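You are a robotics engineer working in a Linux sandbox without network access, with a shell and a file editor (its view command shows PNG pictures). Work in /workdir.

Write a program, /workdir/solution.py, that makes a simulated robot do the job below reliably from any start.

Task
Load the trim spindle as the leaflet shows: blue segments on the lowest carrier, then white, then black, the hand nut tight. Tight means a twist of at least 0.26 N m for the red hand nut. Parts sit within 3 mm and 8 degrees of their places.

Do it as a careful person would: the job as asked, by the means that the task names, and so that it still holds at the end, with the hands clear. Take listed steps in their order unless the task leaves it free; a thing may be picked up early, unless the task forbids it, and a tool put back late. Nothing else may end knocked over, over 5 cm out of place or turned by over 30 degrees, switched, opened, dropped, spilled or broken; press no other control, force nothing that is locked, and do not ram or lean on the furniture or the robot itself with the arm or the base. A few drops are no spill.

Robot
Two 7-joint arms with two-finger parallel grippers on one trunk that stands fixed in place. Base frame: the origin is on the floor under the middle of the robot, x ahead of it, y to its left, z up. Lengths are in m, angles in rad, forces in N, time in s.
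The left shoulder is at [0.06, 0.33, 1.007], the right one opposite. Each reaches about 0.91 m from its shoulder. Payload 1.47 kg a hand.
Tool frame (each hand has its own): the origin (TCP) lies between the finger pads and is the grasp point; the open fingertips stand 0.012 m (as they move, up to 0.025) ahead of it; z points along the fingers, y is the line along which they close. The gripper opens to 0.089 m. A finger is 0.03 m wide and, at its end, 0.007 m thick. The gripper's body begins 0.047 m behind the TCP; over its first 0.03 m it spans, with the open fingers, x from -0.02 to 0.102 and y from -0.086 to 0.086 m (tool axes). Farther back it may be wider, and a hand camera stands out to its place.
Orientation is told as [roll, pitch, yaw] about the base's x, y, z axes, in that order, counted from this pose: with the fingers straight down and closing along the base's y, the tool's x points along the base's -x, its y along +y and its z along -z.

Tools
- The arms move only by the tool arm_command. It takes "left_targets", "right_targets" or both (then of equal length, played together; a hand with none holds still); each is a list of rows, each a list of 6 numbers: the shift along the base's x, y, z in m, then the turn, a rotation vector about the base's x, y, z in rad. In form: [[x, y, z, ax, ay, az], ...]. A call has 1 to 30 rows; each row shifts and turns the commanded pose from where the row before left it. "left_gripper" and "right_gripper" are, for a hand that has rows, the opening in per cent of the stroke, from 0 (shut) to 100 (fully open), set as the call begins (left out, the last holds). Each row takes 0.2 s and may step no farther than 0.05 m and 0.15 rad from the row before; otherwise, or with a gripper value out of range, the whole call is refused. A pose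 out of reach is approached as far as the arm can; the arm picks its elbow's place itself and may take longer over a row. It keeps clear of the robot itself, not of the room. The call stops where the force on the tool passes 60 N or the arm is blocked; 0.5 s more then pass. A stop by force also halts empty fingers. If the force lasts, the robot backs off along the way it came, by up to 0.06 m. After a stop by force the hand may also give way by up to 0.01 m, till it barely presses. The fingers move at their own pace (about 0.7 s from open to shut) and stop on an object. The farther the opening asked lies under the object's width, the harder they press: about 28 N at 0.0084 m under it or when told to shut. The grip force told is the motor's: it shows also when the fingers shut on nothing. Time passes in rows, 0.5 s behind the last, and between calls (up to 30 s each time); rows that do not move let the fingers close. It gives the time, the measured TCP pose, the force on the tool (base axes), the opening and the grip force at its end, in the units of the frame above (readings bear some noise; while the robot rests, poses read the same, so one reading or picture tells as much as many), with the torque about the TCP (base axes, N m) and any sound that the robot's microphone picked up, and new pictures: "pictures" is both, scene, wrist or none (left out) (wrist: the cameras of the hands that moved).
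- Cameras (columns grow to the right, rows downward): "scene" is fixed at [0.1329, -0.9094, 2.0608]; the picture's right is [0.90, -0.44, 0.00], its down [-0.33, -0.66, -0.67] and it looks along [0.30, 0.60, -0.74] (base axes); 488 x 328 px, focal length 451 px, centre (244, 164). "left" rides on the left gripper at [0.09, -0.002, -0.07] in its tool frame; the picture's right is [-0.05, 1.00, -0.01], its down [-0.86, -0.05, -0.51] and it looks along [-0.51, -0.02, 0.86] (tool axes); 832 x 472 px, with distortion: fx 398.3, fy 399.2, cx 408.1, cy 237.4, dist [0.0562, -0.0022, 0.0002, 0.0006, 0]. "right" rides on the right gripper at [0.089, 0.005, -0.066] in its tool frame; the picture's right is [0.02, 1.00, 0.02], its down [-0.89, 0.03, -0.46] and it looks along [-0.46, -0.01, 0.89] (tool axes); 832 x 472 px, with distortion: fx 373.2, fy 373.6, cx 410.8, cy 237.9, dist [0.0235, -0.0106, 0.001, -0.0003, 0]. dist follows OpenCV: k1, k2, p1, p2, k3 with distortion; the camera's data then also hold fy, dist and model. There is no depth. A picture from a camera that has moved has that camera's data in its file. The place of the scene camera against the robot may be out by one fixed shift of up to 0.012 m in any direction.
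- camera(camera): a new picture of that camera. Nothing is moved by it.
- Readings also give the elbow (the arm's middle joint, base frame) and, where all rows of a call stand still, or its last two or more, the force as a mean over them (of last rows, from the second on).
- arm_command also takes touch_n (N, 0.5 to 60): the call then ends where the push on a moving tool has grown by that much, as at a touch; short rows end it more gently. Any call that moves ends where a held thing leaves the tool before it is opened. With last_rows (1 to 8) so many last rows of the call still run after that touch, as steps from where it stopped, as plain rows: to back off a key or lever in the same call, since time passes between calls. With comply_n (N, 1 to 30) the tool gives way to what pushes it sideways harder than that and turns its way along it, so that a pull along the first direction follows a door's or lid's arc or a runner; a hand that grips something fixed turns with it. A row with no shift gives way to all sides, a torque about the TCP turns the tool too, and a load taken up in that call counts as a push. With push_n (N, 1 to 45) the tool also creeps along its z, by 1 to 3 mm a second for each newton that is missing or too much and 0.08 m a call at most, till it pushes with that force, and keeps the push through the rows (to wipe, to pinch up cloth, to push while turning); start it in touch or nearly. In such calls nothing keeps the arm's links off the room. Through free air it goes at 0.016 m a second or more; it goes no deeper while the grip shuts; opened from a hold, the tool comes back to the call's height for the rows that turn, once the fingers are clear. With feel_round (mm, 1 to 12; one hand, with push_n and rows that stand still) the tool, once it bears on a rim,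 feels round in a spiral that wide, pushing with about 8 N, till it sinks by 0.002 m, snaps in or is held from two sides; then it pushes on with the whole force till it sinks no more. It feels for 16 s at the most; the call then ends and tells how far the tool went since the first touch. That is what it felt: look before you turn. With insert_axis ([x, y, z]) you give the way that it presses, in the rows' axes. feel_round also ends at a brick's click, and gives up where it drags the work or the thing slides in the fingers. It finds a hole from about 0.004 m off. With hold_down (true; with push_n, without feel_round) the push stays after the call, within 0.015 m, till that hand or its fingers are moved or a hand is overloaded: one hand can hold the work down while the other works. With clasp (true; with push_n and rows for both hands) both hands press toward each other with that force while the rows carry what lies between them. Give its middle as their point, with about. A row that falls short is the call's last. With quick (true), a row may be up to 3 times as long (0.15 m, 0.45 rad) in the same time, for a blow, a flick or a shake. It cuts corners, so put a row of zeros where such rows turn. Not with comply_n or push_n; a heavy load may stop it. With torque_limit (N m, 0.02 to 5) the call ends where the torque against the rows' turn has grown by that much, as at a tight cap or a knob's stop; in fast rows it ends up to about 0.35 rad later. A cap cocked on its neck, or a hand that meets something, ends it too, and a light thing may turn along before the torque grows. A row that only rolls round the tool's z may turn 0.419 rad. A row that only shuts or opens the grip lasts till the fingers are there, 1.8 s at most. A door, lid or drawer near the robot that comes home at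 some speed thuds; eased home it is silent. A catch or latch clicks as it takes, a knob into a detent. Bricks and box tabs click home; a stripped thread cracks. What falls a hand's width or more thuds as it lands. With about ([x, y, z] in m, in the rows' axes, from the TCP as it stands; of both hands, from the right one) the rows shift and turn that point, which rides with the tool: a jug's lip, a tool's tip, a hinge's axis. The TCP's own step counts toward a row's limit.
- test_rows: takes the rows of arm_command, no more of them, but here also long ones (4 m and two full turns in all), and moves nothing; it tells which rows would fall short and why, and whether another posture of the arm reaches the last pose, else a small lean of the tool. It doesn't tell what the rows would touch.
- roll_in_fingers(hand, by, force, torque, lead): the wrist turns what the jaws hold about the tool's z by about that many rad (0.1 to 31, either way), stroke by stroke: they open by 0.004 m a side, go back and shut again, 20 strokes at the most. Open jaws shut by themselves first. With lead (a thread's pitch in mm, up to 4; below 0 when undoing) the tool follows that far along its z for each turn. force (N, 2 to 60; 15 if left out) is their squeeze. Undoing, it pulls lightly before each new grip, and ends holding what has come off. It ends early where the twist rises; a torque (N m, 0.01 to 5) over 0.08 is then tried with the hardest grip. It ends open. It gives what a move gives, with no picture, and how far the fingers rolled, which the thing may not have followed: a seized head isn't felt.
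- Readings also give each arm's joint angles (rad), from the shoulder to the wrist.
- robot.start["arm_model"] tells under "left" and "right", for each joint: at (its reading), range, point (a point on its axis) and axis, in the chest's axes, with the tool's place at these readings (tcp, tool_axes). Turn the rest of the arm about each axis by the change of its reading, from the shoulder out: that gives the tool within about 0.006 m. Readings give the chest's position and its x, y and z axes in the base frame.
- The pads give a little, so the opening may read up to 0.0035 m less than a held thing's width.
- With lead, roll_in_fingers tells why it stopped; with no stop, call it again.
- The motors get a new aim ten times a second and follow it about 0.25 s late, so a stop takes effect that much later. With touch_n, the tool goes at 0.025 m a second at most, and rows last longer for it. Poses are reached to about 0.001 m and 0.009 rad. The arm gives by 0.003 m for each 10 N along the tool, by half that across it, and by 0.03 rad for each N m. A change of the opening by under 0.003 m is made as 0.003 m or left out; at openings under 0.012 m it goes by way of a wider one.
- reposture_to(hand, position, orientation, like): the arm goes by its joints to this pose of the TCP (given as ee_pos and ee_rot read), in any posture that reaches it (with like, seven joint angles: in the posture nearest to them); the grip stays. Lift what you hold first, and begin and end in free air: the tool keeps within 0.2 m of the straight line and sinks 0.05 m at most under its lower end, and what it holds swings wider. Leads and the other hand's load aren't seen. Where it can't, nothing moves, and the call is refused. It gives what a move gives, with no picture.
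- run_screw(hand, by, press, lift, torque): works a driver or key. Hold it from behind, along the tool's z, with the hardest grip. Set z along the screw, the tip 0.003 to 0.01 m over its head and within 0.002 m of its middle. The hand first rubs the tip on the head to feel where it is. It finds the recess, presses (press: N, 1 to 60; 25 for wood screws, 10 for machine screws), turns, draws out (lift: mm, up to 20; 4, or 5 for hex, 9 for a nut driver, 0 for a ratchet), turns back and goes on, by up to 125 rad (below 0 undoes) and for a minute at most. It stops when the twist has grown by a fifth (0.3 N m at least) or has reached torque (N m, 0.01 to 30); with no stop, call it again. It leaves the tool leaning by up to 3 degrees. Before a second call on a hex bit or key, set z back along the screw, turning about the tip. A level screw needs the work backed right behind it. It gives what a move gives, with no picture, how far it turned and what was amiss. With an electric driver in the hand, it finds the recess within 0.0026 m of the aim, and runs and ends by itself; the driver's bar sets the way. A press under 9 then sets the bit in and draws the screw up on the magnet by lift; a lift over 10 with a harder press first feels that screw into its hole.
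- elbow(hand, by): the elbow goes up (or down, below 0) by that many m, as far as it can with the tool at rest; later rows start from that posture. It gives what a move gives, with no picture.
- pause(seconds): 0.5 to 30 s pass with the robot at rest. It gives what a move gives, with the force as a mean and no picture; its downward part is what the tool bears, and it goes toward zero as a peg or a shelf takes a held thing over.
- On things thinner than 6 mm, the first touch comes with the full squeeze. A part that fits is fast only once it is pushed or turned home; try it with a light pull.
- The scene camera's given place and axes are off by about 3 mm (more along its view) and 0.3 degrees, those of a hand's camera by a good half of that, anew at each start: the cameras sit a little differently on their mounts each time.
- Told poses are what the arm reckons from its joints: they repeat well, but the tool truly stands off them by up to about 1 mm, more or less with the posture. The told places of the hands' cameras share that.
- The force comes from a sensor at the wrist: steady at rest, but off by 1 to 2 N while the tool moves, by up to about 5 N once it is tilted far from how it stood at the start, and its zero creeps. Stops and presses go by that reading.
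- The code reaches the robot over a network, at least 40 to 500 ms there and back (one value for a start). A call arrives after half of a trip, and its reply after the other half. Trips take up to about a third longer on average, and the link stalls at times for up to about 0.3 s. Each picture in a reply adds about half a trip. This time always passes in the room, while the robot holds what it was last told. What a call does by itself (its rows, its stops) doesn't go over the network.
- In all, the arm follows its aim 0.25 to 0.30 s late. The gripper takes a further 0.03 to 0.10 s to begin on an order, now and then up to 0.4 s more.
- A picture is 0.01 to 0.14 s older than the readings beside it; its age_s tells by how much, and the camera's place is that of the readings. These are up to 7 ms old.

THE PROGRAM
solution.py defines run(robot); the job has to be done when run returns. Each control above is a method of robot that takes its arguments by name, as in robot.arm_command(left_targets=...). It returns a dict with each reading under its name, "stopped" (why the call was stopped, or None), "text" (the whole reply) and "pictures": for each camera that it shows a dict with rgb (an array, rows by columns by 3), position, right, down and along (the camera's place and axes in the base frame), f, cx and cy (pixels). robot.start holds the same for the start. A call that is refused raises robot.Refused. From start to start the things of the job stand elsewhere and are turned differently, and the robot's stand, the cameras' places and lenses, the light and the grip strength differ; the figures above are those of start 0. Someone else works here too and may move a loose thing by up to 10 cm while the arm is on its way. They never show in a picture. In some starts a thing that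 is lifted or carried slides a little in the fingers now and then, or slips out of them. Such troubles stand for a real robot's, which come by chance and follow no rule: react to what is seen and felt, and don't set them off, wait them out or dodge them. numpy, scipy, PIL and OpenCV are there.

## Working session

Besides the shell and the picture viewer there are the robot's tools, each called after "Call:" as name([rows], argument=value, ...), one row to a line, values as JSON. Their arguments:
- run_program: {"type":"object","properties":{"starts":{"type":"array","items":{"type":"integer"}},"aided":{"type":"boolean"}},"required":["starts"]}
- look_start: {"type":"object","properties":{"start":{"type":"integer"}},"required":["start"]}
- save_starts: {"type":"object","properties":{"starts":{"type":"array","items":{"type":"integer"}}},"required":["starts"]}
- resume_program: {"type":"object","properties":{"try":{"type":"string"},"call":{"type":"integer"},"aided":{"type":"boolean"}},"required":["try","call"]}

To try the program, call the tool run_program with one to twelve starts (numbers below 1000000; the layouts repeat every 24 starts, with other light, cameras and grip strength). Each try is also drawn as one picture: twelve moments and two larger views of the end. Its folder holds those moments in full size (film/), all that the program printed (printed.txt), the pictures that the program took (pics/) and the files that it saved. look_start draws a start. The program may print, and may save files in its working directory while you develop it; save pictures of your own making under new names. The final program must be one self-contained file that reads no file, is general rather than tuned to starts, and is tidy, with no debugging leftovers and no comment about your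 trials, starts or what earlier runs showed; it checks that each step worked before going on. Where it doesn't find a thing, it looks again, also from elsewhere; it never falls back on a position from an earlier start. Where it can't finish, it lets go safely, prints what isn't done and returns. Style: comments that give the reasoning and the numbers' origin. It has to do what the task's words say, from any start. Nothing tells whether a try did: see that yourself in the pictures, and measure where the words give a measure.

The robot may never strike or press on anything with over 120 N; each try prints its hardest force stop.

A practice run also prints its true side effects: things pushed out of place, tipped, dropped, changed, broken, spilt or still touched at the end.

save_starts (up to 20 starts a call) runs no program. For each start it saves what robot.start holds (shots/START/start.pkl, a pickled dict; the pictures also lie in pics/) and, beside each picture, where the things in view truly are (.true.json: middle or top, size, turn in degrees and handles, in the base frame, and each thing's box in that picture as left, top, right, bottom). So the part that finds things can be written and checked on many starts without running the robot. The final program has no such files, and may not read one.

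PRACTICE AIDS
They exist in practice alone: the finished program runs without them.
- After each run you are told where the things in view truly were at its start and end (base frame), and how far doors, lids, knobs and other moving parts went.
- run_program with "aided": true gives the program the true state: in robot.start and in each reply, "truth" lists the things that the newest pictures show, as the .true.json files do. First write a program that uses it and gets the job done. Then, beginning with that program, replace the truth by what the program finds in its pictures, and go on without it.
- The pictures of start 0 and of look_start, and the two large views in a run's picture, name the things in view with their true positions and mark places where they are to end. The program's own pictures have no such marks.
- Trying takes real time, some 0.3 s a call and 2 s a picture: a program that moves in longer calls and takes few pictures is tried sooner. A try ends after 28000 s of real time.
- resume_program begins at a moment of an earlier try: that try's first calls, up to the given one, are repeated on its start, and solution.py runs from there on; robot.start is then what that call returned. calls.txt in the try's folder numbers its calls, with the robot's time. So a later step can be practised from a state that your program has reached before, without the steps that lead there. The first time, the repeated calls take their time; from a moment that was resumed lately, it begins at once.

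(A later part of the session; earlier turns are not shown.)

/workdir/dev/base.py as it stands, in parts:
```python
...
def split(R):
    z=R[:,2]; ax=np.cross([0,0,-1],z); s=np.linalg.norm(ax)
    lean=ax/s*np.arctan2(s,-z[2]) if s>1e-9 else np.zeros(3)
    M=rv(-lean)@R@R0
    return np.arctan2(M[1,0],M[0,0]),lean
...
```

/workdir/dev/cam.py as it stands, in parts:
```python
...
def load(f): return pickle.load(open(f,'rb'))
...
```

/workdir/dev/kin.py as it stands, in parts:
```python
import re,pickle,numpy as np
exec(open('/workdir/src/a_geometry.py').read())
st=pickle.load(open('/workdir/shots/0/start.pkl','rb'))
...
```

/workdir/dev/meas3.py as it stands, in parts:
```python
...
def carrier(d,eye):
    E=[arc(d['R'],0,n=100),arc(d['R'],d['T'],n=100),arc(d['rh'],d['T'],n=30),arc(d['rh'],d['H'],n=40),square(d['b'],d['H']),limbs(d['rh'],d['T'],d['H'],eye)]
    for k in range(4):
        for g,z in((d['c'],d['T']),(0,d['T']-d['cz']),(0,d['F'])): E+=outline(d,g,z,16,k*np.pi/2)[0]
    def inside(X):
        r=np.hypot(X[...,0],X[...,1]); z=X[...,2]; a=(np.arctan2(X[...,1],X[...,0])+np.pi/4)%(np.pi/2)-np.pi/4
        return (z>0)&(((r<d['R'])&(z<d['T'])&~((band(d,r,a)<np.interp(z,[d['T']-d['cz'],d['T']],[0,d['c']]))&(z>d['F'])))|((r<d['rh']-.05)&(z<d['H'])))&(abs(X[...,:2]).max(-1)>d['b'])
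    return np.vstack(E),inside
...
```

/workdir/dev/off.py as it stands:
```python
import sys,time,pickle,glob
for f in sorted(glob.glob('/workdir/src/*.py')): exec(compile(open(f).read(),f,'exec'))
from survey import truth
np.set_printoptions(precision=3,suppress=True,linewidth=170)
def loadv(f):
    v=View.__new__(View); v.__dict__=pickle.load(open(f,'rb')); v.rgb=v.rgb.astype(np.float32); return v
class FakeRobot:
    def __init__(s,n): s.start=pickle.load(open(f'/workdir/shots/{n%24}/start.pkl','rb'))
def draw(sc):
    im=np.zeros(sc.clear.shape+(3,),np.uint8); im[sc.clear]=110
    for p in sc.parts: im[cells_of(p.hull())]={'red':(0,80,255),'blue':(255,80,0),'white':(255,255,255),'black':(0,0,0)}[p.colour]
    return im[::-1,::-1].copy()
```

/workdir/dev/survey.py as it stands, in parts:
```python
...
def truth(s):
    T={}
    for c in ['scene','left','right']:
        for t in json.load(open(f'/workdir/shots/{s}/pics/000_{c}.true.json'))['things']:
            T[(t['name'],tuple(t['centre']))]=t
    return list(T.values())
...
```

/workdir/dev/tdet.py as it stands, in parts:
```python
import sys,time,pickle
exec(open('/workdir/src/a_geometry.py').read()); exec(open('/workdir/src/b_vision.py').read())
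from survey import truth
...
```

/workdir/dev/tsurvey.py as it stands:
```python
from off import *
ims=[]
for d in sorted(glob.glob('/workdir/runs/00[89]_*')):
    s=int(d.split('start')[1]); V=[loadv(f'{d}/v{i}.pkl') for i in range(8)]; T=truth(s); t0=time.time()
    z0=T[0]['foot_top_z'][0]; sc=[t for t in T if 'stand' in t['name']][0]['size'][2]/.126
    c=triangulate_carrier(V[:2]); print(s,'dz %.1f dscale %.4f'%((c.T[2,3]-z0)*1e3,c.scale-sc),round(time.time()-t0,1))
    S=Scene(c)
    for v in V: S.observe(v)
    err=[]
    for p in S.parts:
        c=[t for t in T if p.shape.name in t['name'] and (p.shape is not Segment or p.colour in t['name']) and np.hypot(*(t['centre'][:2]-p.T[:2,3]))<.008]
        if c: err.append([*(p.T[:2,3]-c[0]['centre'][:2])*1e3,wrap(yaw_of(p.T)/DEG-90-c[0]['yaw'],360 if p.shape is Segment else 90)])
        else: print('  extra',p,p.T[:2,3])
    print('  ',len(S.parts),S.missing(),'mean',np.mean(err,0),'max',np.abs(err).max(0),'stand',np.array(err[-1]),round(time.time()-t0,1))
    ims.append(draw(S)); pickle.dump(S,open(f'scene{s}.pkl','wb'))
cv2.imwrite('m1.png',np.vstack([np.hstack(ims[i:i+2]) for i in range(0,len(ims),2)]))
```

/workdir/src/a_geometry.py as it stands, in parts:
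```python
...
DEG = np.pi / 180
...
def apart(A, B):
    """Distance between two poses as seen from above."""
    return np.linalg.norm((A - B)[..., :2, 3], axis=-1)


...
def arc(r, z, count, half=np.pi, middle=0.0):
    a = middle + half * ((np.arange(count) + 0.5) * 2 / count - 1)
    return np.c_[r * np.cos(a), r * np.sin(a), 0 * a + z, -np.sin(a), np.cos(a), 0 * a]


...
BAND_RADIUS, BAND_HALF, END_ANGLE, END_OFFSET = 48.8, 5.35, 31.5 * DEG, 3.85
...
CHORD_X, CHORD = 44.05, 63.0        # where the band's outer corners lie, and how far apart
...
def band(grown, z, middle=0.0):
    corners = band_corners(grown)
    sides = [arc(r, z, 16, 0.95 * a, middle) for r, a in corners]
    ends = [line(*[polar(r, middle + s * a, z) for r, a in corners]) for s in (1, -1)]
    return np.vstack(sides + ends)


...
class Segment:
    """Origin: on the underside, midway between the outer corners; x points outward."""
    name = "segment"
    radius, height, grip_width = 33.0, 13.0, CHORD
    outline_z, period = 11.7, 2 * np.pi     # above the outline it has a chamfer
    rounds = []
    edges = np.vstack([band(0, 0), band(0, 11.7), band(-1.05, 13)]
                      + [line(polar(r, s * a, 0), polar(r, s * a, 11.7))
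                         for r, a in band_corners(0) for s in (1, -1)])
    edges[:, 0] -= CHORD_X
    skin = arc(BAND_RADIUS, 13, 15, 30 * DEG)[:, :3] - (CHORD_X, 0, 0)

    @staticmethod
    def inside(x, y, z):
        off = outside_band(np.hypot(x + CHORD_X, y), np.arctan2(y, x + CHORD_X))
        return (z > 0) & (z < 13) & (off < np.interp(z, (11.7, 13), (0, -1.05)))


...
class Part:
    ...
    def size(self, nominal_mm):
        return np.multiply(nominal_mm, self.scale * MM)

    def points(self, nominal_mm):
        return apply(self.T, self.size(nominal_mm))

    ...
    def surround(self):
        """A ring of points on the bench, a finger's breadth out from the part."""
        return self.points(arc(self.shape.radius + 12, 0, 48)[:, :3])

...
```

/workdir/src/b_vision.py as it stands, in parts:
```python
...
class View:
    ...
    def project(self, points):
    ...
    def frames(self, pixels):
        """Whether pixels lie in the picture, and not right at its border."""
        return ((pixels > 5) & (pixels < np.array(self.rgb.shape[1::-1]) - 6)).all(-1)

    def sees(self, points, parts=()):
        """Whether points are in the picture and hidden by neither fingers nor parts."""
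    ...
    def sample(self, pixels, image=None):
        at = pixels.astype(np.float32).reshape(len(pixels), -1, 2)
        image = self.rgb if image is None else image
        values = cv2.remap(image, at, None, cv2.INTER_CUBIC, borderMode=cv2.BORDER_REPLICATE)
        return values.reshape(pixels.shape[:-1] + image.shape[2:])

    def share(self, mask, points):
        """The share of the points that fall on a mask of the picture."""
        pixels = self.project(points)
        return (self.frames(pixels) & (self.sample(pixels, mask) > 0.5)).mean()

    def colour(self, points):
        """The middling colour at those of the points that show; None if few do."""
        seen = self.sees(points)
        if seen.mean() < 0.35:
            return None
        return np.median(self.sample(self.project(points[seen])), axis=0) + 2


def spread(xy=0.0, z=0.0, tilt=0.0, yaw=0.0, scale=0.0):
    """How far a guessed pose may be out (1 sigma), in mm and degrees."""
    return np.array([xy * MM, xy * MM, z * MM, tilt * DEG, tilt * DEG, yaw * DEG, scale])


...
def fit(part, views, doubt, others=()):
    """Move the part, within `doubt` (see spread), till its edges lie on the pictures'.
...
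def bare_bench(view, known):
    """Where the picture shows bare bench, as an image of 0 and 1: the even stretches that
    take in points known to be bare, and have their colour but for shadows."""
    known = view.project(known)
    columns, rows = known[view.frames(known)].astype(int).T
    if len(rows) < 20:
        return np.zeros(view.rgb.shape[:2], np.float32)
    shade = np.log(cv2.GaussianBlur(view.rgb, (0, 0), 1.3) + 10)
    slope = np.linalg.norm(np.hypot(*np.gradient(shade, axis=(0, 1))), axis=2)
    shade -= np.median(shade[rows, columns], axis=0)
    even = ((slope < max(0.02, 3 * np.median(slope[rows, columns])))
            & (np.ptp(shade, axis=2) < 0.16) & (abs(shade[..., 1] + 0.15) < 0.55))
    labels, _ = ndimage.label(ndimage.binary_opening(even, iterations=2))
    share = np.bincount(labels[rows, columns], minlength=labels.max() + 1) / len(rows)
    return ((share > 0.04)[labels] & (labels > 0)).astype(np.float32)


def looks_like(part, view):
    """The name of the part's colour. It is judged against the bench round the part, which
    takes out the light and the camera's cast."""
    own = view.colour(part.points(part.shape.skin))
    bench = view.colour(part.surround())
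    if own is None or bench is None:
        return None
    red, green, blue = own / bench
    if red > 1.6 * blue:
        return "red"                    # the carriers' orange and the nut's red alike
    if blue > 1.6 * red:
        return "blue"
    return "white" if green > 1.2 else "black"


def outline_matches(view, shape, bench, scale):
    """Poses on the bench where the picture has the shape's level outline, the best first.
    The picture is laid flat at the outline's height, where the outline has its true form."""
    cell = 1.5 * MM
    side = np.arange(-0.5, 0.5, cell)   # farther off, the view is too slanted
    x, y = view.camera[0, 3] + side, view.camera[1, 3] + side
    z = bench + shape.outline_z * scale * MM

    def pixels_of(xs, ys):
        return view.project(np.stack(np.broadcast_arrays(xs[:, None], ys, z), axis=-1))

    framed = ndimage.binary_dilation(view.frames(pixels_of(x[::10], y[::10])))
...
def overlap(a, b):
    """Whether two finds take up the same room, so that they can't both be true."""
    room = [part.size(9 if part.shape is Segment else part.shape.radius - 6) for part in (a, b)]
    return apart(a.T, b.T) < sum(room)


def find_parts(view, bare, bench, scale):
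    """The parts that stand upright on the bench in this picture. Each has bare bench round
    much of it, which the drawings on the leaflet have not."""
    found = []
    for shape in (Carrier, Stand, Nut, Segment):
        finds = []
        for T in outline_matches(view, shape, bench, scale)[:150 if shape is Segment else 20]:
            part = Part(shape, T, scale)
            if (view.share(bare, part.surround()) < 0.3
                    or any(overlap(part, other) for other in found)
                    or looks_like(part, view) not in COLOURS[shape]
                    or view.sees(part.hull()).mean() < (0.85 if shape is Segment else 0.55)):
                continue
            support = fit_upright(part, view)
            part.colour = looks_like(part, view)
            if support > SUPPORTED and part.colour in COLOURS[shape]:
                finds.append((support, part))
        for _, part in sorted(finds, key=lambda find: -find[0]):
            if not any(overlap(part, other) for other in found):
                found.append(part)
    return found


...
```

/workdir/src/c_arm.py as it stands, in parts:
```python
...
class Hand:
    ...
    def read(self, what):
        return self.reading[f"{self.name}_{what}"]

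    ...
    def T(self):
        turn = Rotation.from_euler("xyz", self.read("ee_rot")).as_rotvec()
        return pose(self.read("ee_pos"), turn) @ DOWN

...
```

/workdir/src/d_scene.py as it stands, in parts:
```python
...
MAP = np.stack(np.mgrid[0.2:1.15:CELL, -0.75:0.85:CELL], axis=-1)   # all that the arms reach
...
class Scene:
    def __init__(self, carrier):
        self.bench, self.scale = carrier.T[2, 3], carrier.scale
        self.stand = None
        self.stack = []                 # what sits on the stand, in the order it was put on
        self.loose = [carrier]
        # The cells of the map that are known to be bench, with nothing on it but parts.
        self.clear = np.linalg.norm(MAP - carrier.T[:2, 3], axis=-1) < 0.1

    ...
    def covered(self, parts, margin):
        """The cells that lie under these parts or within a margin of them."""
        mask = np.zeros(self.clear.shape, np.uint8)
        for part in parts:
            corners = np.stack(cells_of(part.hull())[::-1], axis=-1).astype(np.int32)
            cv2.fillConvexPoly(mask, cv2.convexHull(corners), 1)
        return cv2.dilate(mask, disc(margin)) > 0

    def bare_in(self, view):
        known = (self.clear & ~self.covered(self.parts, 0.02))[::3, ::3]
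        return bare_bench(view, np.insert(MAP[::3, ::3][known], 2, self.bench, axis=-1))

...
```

View /workdir/dev/m1.png

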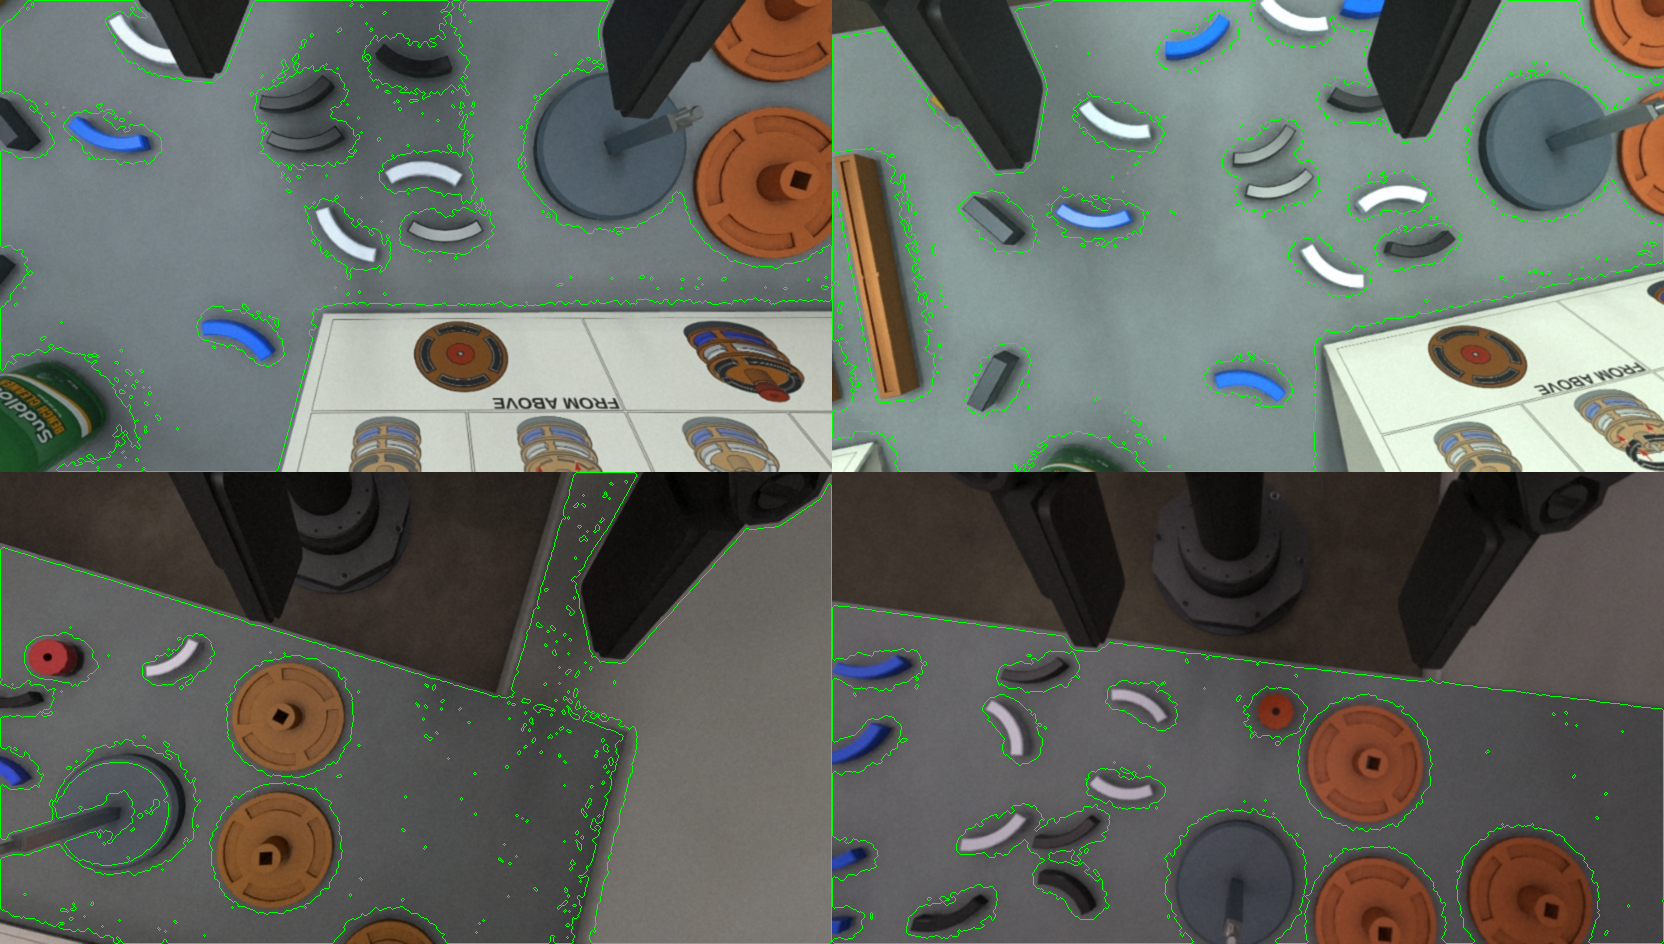

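```bash
cd /workdir/dev && cat > q3.py <<'E'
from off import *
from tdet import mk
rows=[]
sh=(CHORD_X,0,0)
rim=band(-0.6,12.4)[:,:3]-sh; ring=band(6,4)[:,:3]-sh
def feats(v,S,T,tag):
    bare=S.bare_in(v)
    for p in find_parts(v,bare,S.bench,S.scale):
        if p.shape is not Segment: continue
        c=[t for t in T if 'seg' in t['name'] and np.hypot(*(t['centre'][:2]-p.T[:2,3]))<.008]
        su=fit(p,[v],spread(xy=1,yaw=1))
        L=lambda pts: np.log(v.sample(v.project(pts)).clip(0)+10)
        su_=p.surround(); px=v.project(su_); ok=v.frames(px)&(v.sample(px,bare)>.5)
        if not ok.any(): continue
        b=np.median(L(su_[ok]),0); sk=L(p.points(p.shape.skin))-b; rm=L(p.points(rim))-b; rg=L(p.points(ring))-b
        like=(np.ptp(rg,axis=1)<.2)&(rg[:,1]<.25)&(rg[:,1]>-.6)
        rough=np.abs(np.diff(sk,axis=0)).max()
        m=np.median(sk,0); r=np.median(rm,0)
        rows.append((c[0]['name'].split()[0] if c else 'false',tag,su,m[1],r[1],m[2]-m[0],r[2]-r[0],rough,like.mean(),min(like[32:37].mean(),like[37:].mean()),ok.mean(),apart(p.T,v.camera)))
for d in sorted(glob.glob('/workdir/runs/00[89]_*')):
    s=int(d.split('start')[1]); T=truth(s); S=pickle.load(open(f'scene{s}.pkl','rb'))
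    for i in range(8): feats(loadv(f'{d}/v{i}.pkl'),S,T,(s,i))
pickle.dump(rows,open('rows.pkl','wb'))
print('su top rim topBR rimBR rough like ends bare dist')
for n in ('black','blue','white','false'):
    a=np.array([r[2:] for r in rows if r[0]==n]); print(n,len(a)); print(np.percentile(a,[0,5,50,95,100],axis=0).round(2))
E
OMP_NUM_THREADS=1 python q3.py
```

```text
su top rim topBR rimBR rough like ends bare dist
black 166
[[ 0.49 -1.21 -1.08 -0.09 -0.09  0.02  0.83  0.    0.5   0.02]
 [ 0.61 -1.07 -0.93 -0.08 -0.05  0.03  0.95  1.    0.6   0.04]
 [ 0.71 -0.57 -0.68 -0.04 -0.02  0.05  1.    1.    0.83  0.19]
 [ 0.78  0.03 -0.41 -0.01  0.01  0.11  1.    1.    1.    0.35]
 [ 0.85  0.37 -0.14  0.01  0.03  0.19  1.    1.    1.    0.4 ]]
blue 164
[[ 0.53 -0.43 -0.48  0.43  0.61  0.01  0.62  0.    0.35  0.01]
 [ 0.57 -0.37 -0.43  0.58  0.71  0.02  0.86  0.4   0.62  0.04]
 [ 0.67 -0.15 -0.31  1.09  0.96  0.05  1.    1.    0.81  0.18]
 [ 0.75  0.13 -0.17  1.65  1.24  0.1   1.    1.    1.    0.37]
 [ 0.8   0.34 -0.05  1.83  1.38  0.25  1.    1.    1.    0.44]]
white 183
[[ 0.48  0.37  0.23 -0.11 -0.05  0.    0.76  0.2   0.48  0.01]
 [ 0.51  0.4   0.26 -0.1  -0.03  0.01  0.93  0.4   0.62  0.05]
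 [ 0.58  0.52  0.37  0.01  0.01  0.02  1.    1.    0.83  0.19]
 [ 0.66  0.64  0.5   0.04  0.04  0.04  1.    1.    1.    0.36]
 [ 0.73  0.74  0.62  0.05  0.04  0.1   1.    1.    1.    0.41]]
false 104
[[ 0.39 -1.06 -0.71 -0.38 -0.83  0.06  0.05  0.    0.29  0.07]
 [ 0.4  -0.74 -0.66 -0.32 -0.61  0.07  0.14  0.    0.31  0.09]
 [ 0.44  0.22  0.05 -0.12 -0.12  0.31  0.38  0.    0.4   0.23]
 [ 0.56  0.59  0.47  0.28  0.02  0.86  0.88  0.8   0.73  0.39]
 [ 0.59  0.75  0.71  1.14  0.85  1.18  0.93  1.    0.81  0.46]]
```

```bash
cd /workdir && python - <<'E'
s=open('src/a_geometry.py').read()
s=s.replace('''    skin = arc(BAND_RADIUS, 13, 15, 30 * DEG)[:, :3] - (CHORD_X, 0, 0)
''','''    skin = arc(BAND_RADIUS, 13, 15, 30 * DEG)[:, :3] - (CHORD_X, 0, 0)
    chamfer = band(-0.6, 12.4)[:, :3] - (CHORD_X, 0, 0)
    halo = band(6, 4)[:, :3] - (CHORD_X, 0, 0)      # its last ten points lie off the two ends
''')
s=s.replace('''a finger's breadth out from the part."""
        return self.points(arc(self.shape.radius + 12, 0, 48)[:, :3])''','''outside the part's own shadow."""
        return self.points(arc(self.shape.radius + 16, 0, 48)[:, :3])''')
open('src/a_geometry.py','w').write(s)

s=open('src/b_vision.py').read()
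i=s.index('    def colour(self, points):'); j=s.index('def spread(')
s=s[:i]+'''    def shades(self, points):
        """The colours at points, as logarithms, so that a change of light only adds to them."""
        return np.log(self.sample(self.project(points)).clip(0) + 10)


'''+s[j:]
i=s.index('def looks_like'); j=s.index('def outline_matches')
s=s[:i]+'''def looks_like(part, view):
    """The name of the part's colour, or None if it is no such part. Colours are judged
    against the bench round the part, which takes out the light and the camera's cast."""
    skin, surround = (points[view.sees(points)]
                      for points in (part.points(part.shape.skin), part.surround()))
    if len(skin) < 8 or len(surround) < 12:
        return None
    bench = np.median(view.shades(surround), axis=0)
    own = view.shades(skin) - bench
    if part.shape is Segment:
        # Many a chance edge has a segment's curve. A true one is of one colour, and has
        # bench close round it and off both ends.
        halo = view.shades(part.points(Segment.halo)) - bench
        plain = (np.ptp(halo, axis=1) < 0.2) & (halo[:, 1] > -0.7) & (halo[:, 1] < 0.22)
        if (abs(np.diff(own, axis=0)).max() > 0.28 or plain.mean() < 0.75
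                or plain[-10:].reshape(2, 5).sum(1).min() < 3):
            return None
        # Glare can make a black top brighter than the bench, but not the chamfer too.
        own = view.shades(part.points(Segment.chamfer)) - bench
    red, green, blue = np.median(own, axis=0)
    if abs(red - blue) > 0.4:
        return "red" if red > blue else "blue"      # the carriers' orange counts as red
    return "white" if green > 0.05 and part.shape is Segment else "black"


'''+s[j:]
s=s.replace('''    room = [part.size(9 if part.shape is Segment else part.shape.radius - 6) for part in (a, b)]
    return apart(a.T, b.T) < sum(room)
''','''    (cores, reach), (other_cores, other_reach) = (
        (part.points(Segment.skin), 4) if part.shape is Segment
        else (part.T[None, :3, 3], part.shape.radius - 5) for part in (a, b))
    gaps = np.linalg.norm((cores[:, None] - other_cores)[..., :2], axis=-1)
    return gaps.min() < a.size(reach + other_reach)
''')
s=s.replace("ndimage.binary_opening(even, iterations=2)","ndimage.binary_opening(even, iterations=4)").replace("(share > 0.04)","(share > 0.1)")
s=s.replace("view.share(bare, part.surround()) < 0.3","view.share(bare, part.surround()) < 0.25")
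open('src/b_vision.py','w').write(s)

s=open('src/d_scene.py').read()
s=s.replace("self.clear = np.linalg.norm(MAP - carrier.T[:2, 3], axis=-1) < 0.1","self.clear = np.zeros(MAP.shape[:2], bool)")
s=s.replace('''        known = (self.clear & ~self.covered(self.parts, 0.02))[::3, ::3]
''','''        if not self.clear.any():
            return bare_bench(view, self.loose[0].surround())
        known = (self.clear & ~self.covered(self.parts, 0.02))[::3, ::3]
''')
open('src/d_scene.py','w').write(s)
E
cd dev && OMP_NUM_THREADS=1 python tsurvey.py
```

```text
21 dz 0.4 dscale -0.0002 2.9
  extra black segment [0.758 0.105]
  extra nut [0.527 0.169]
   18 [] mean [-0.134  0.054 -0.14 ] max [0.957 0.666 0.964] stand [0.236 0.108 0.964] 12.6
4 dz 3.4 dscale -0.0055 3.2
  extra nut [ 0.609 -0.118]
   17 [] mean [ 1.042  0.94  -0.173] max [2.325 1.693 3.025] stand [ 1.536  1.074 -3.025] 14.5
13 dz 1.2 dscale -0.0064 3.5
  extra black segment [0.94  0.207]
  extra black segment [ 0.842 -0.03 ]
  extra nut [ 0.578 -0.041]
   19 [] mean [2.352 0.527 0.111] max [3.954 1.618 2.167] stand [0.751 0.172 2.167] 14.2
20 dz 1.1 dscale -0.0084 2.9
  extra black segment [0.775 0.197]
  extra nut [0.536 0.113]
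   18 [] mean [ 0.984 -0.282 -0.146] max [2.258 1.738 1.41 ] stand [1.144 0.558 1.23 ] 12.9
22 dz -1.2 dscale -0.0019 3.1
  extra black segment [0.755 0.247]
  extra black segment [ 0.801 -0.088]
  extra black segment [ 0.634 -0.13 ]
  extra nut [0.575 0.168]
  extra white segment [0.848 0.24 ]
  extra black segment [ 0.63  -0.149]
   21 [] mean [ 0.442 -0.271  0.097] max [1.86  1.489 0.877] stand [ 1.012 -0.104  0.7  ] 12.8
3 dz -0.0 dscale -0.0082 3.5
  extra black segment [0.734 0.128]
  extra nut [0.559 0.105]
   18 [] mean [-0.577  0.755  0.774] max [ 2.23   1.837 14.87 ] stand [ 0.564  0.359 14.87 ] 14.1
5 dz -0.7 dscale -0.0020 3.8
  extra black segment [ 0.81  -0.538]
  extra nut [0.568 0.021]
   18 [] mean [-0.116  0.971 -0.131] max [1.399 1.743 4.523] stand [ 0.015  1.57  -4.523] 15.1
7 dz 1.1 dscale -0.0046 3.3
  extra nut [0.554 0.28 ]
  extra black segment [0.571 0.07 ]
   17 [] mean [ 0.322 -0.088 -0.215] max [3.264 1.616 2.053] stand [-0.296 -0.472  2.053] 12.9
```

```bash
cd /workdir/dev && python -c "
import cv2; im=cv2.imread('m1.png'); cv2.imwrite('m2.png',cv2.resize(im,None,fx=.6,fy=.6,interpolation=cv2.INTER_AREA))"
```

```text
(no output)
```

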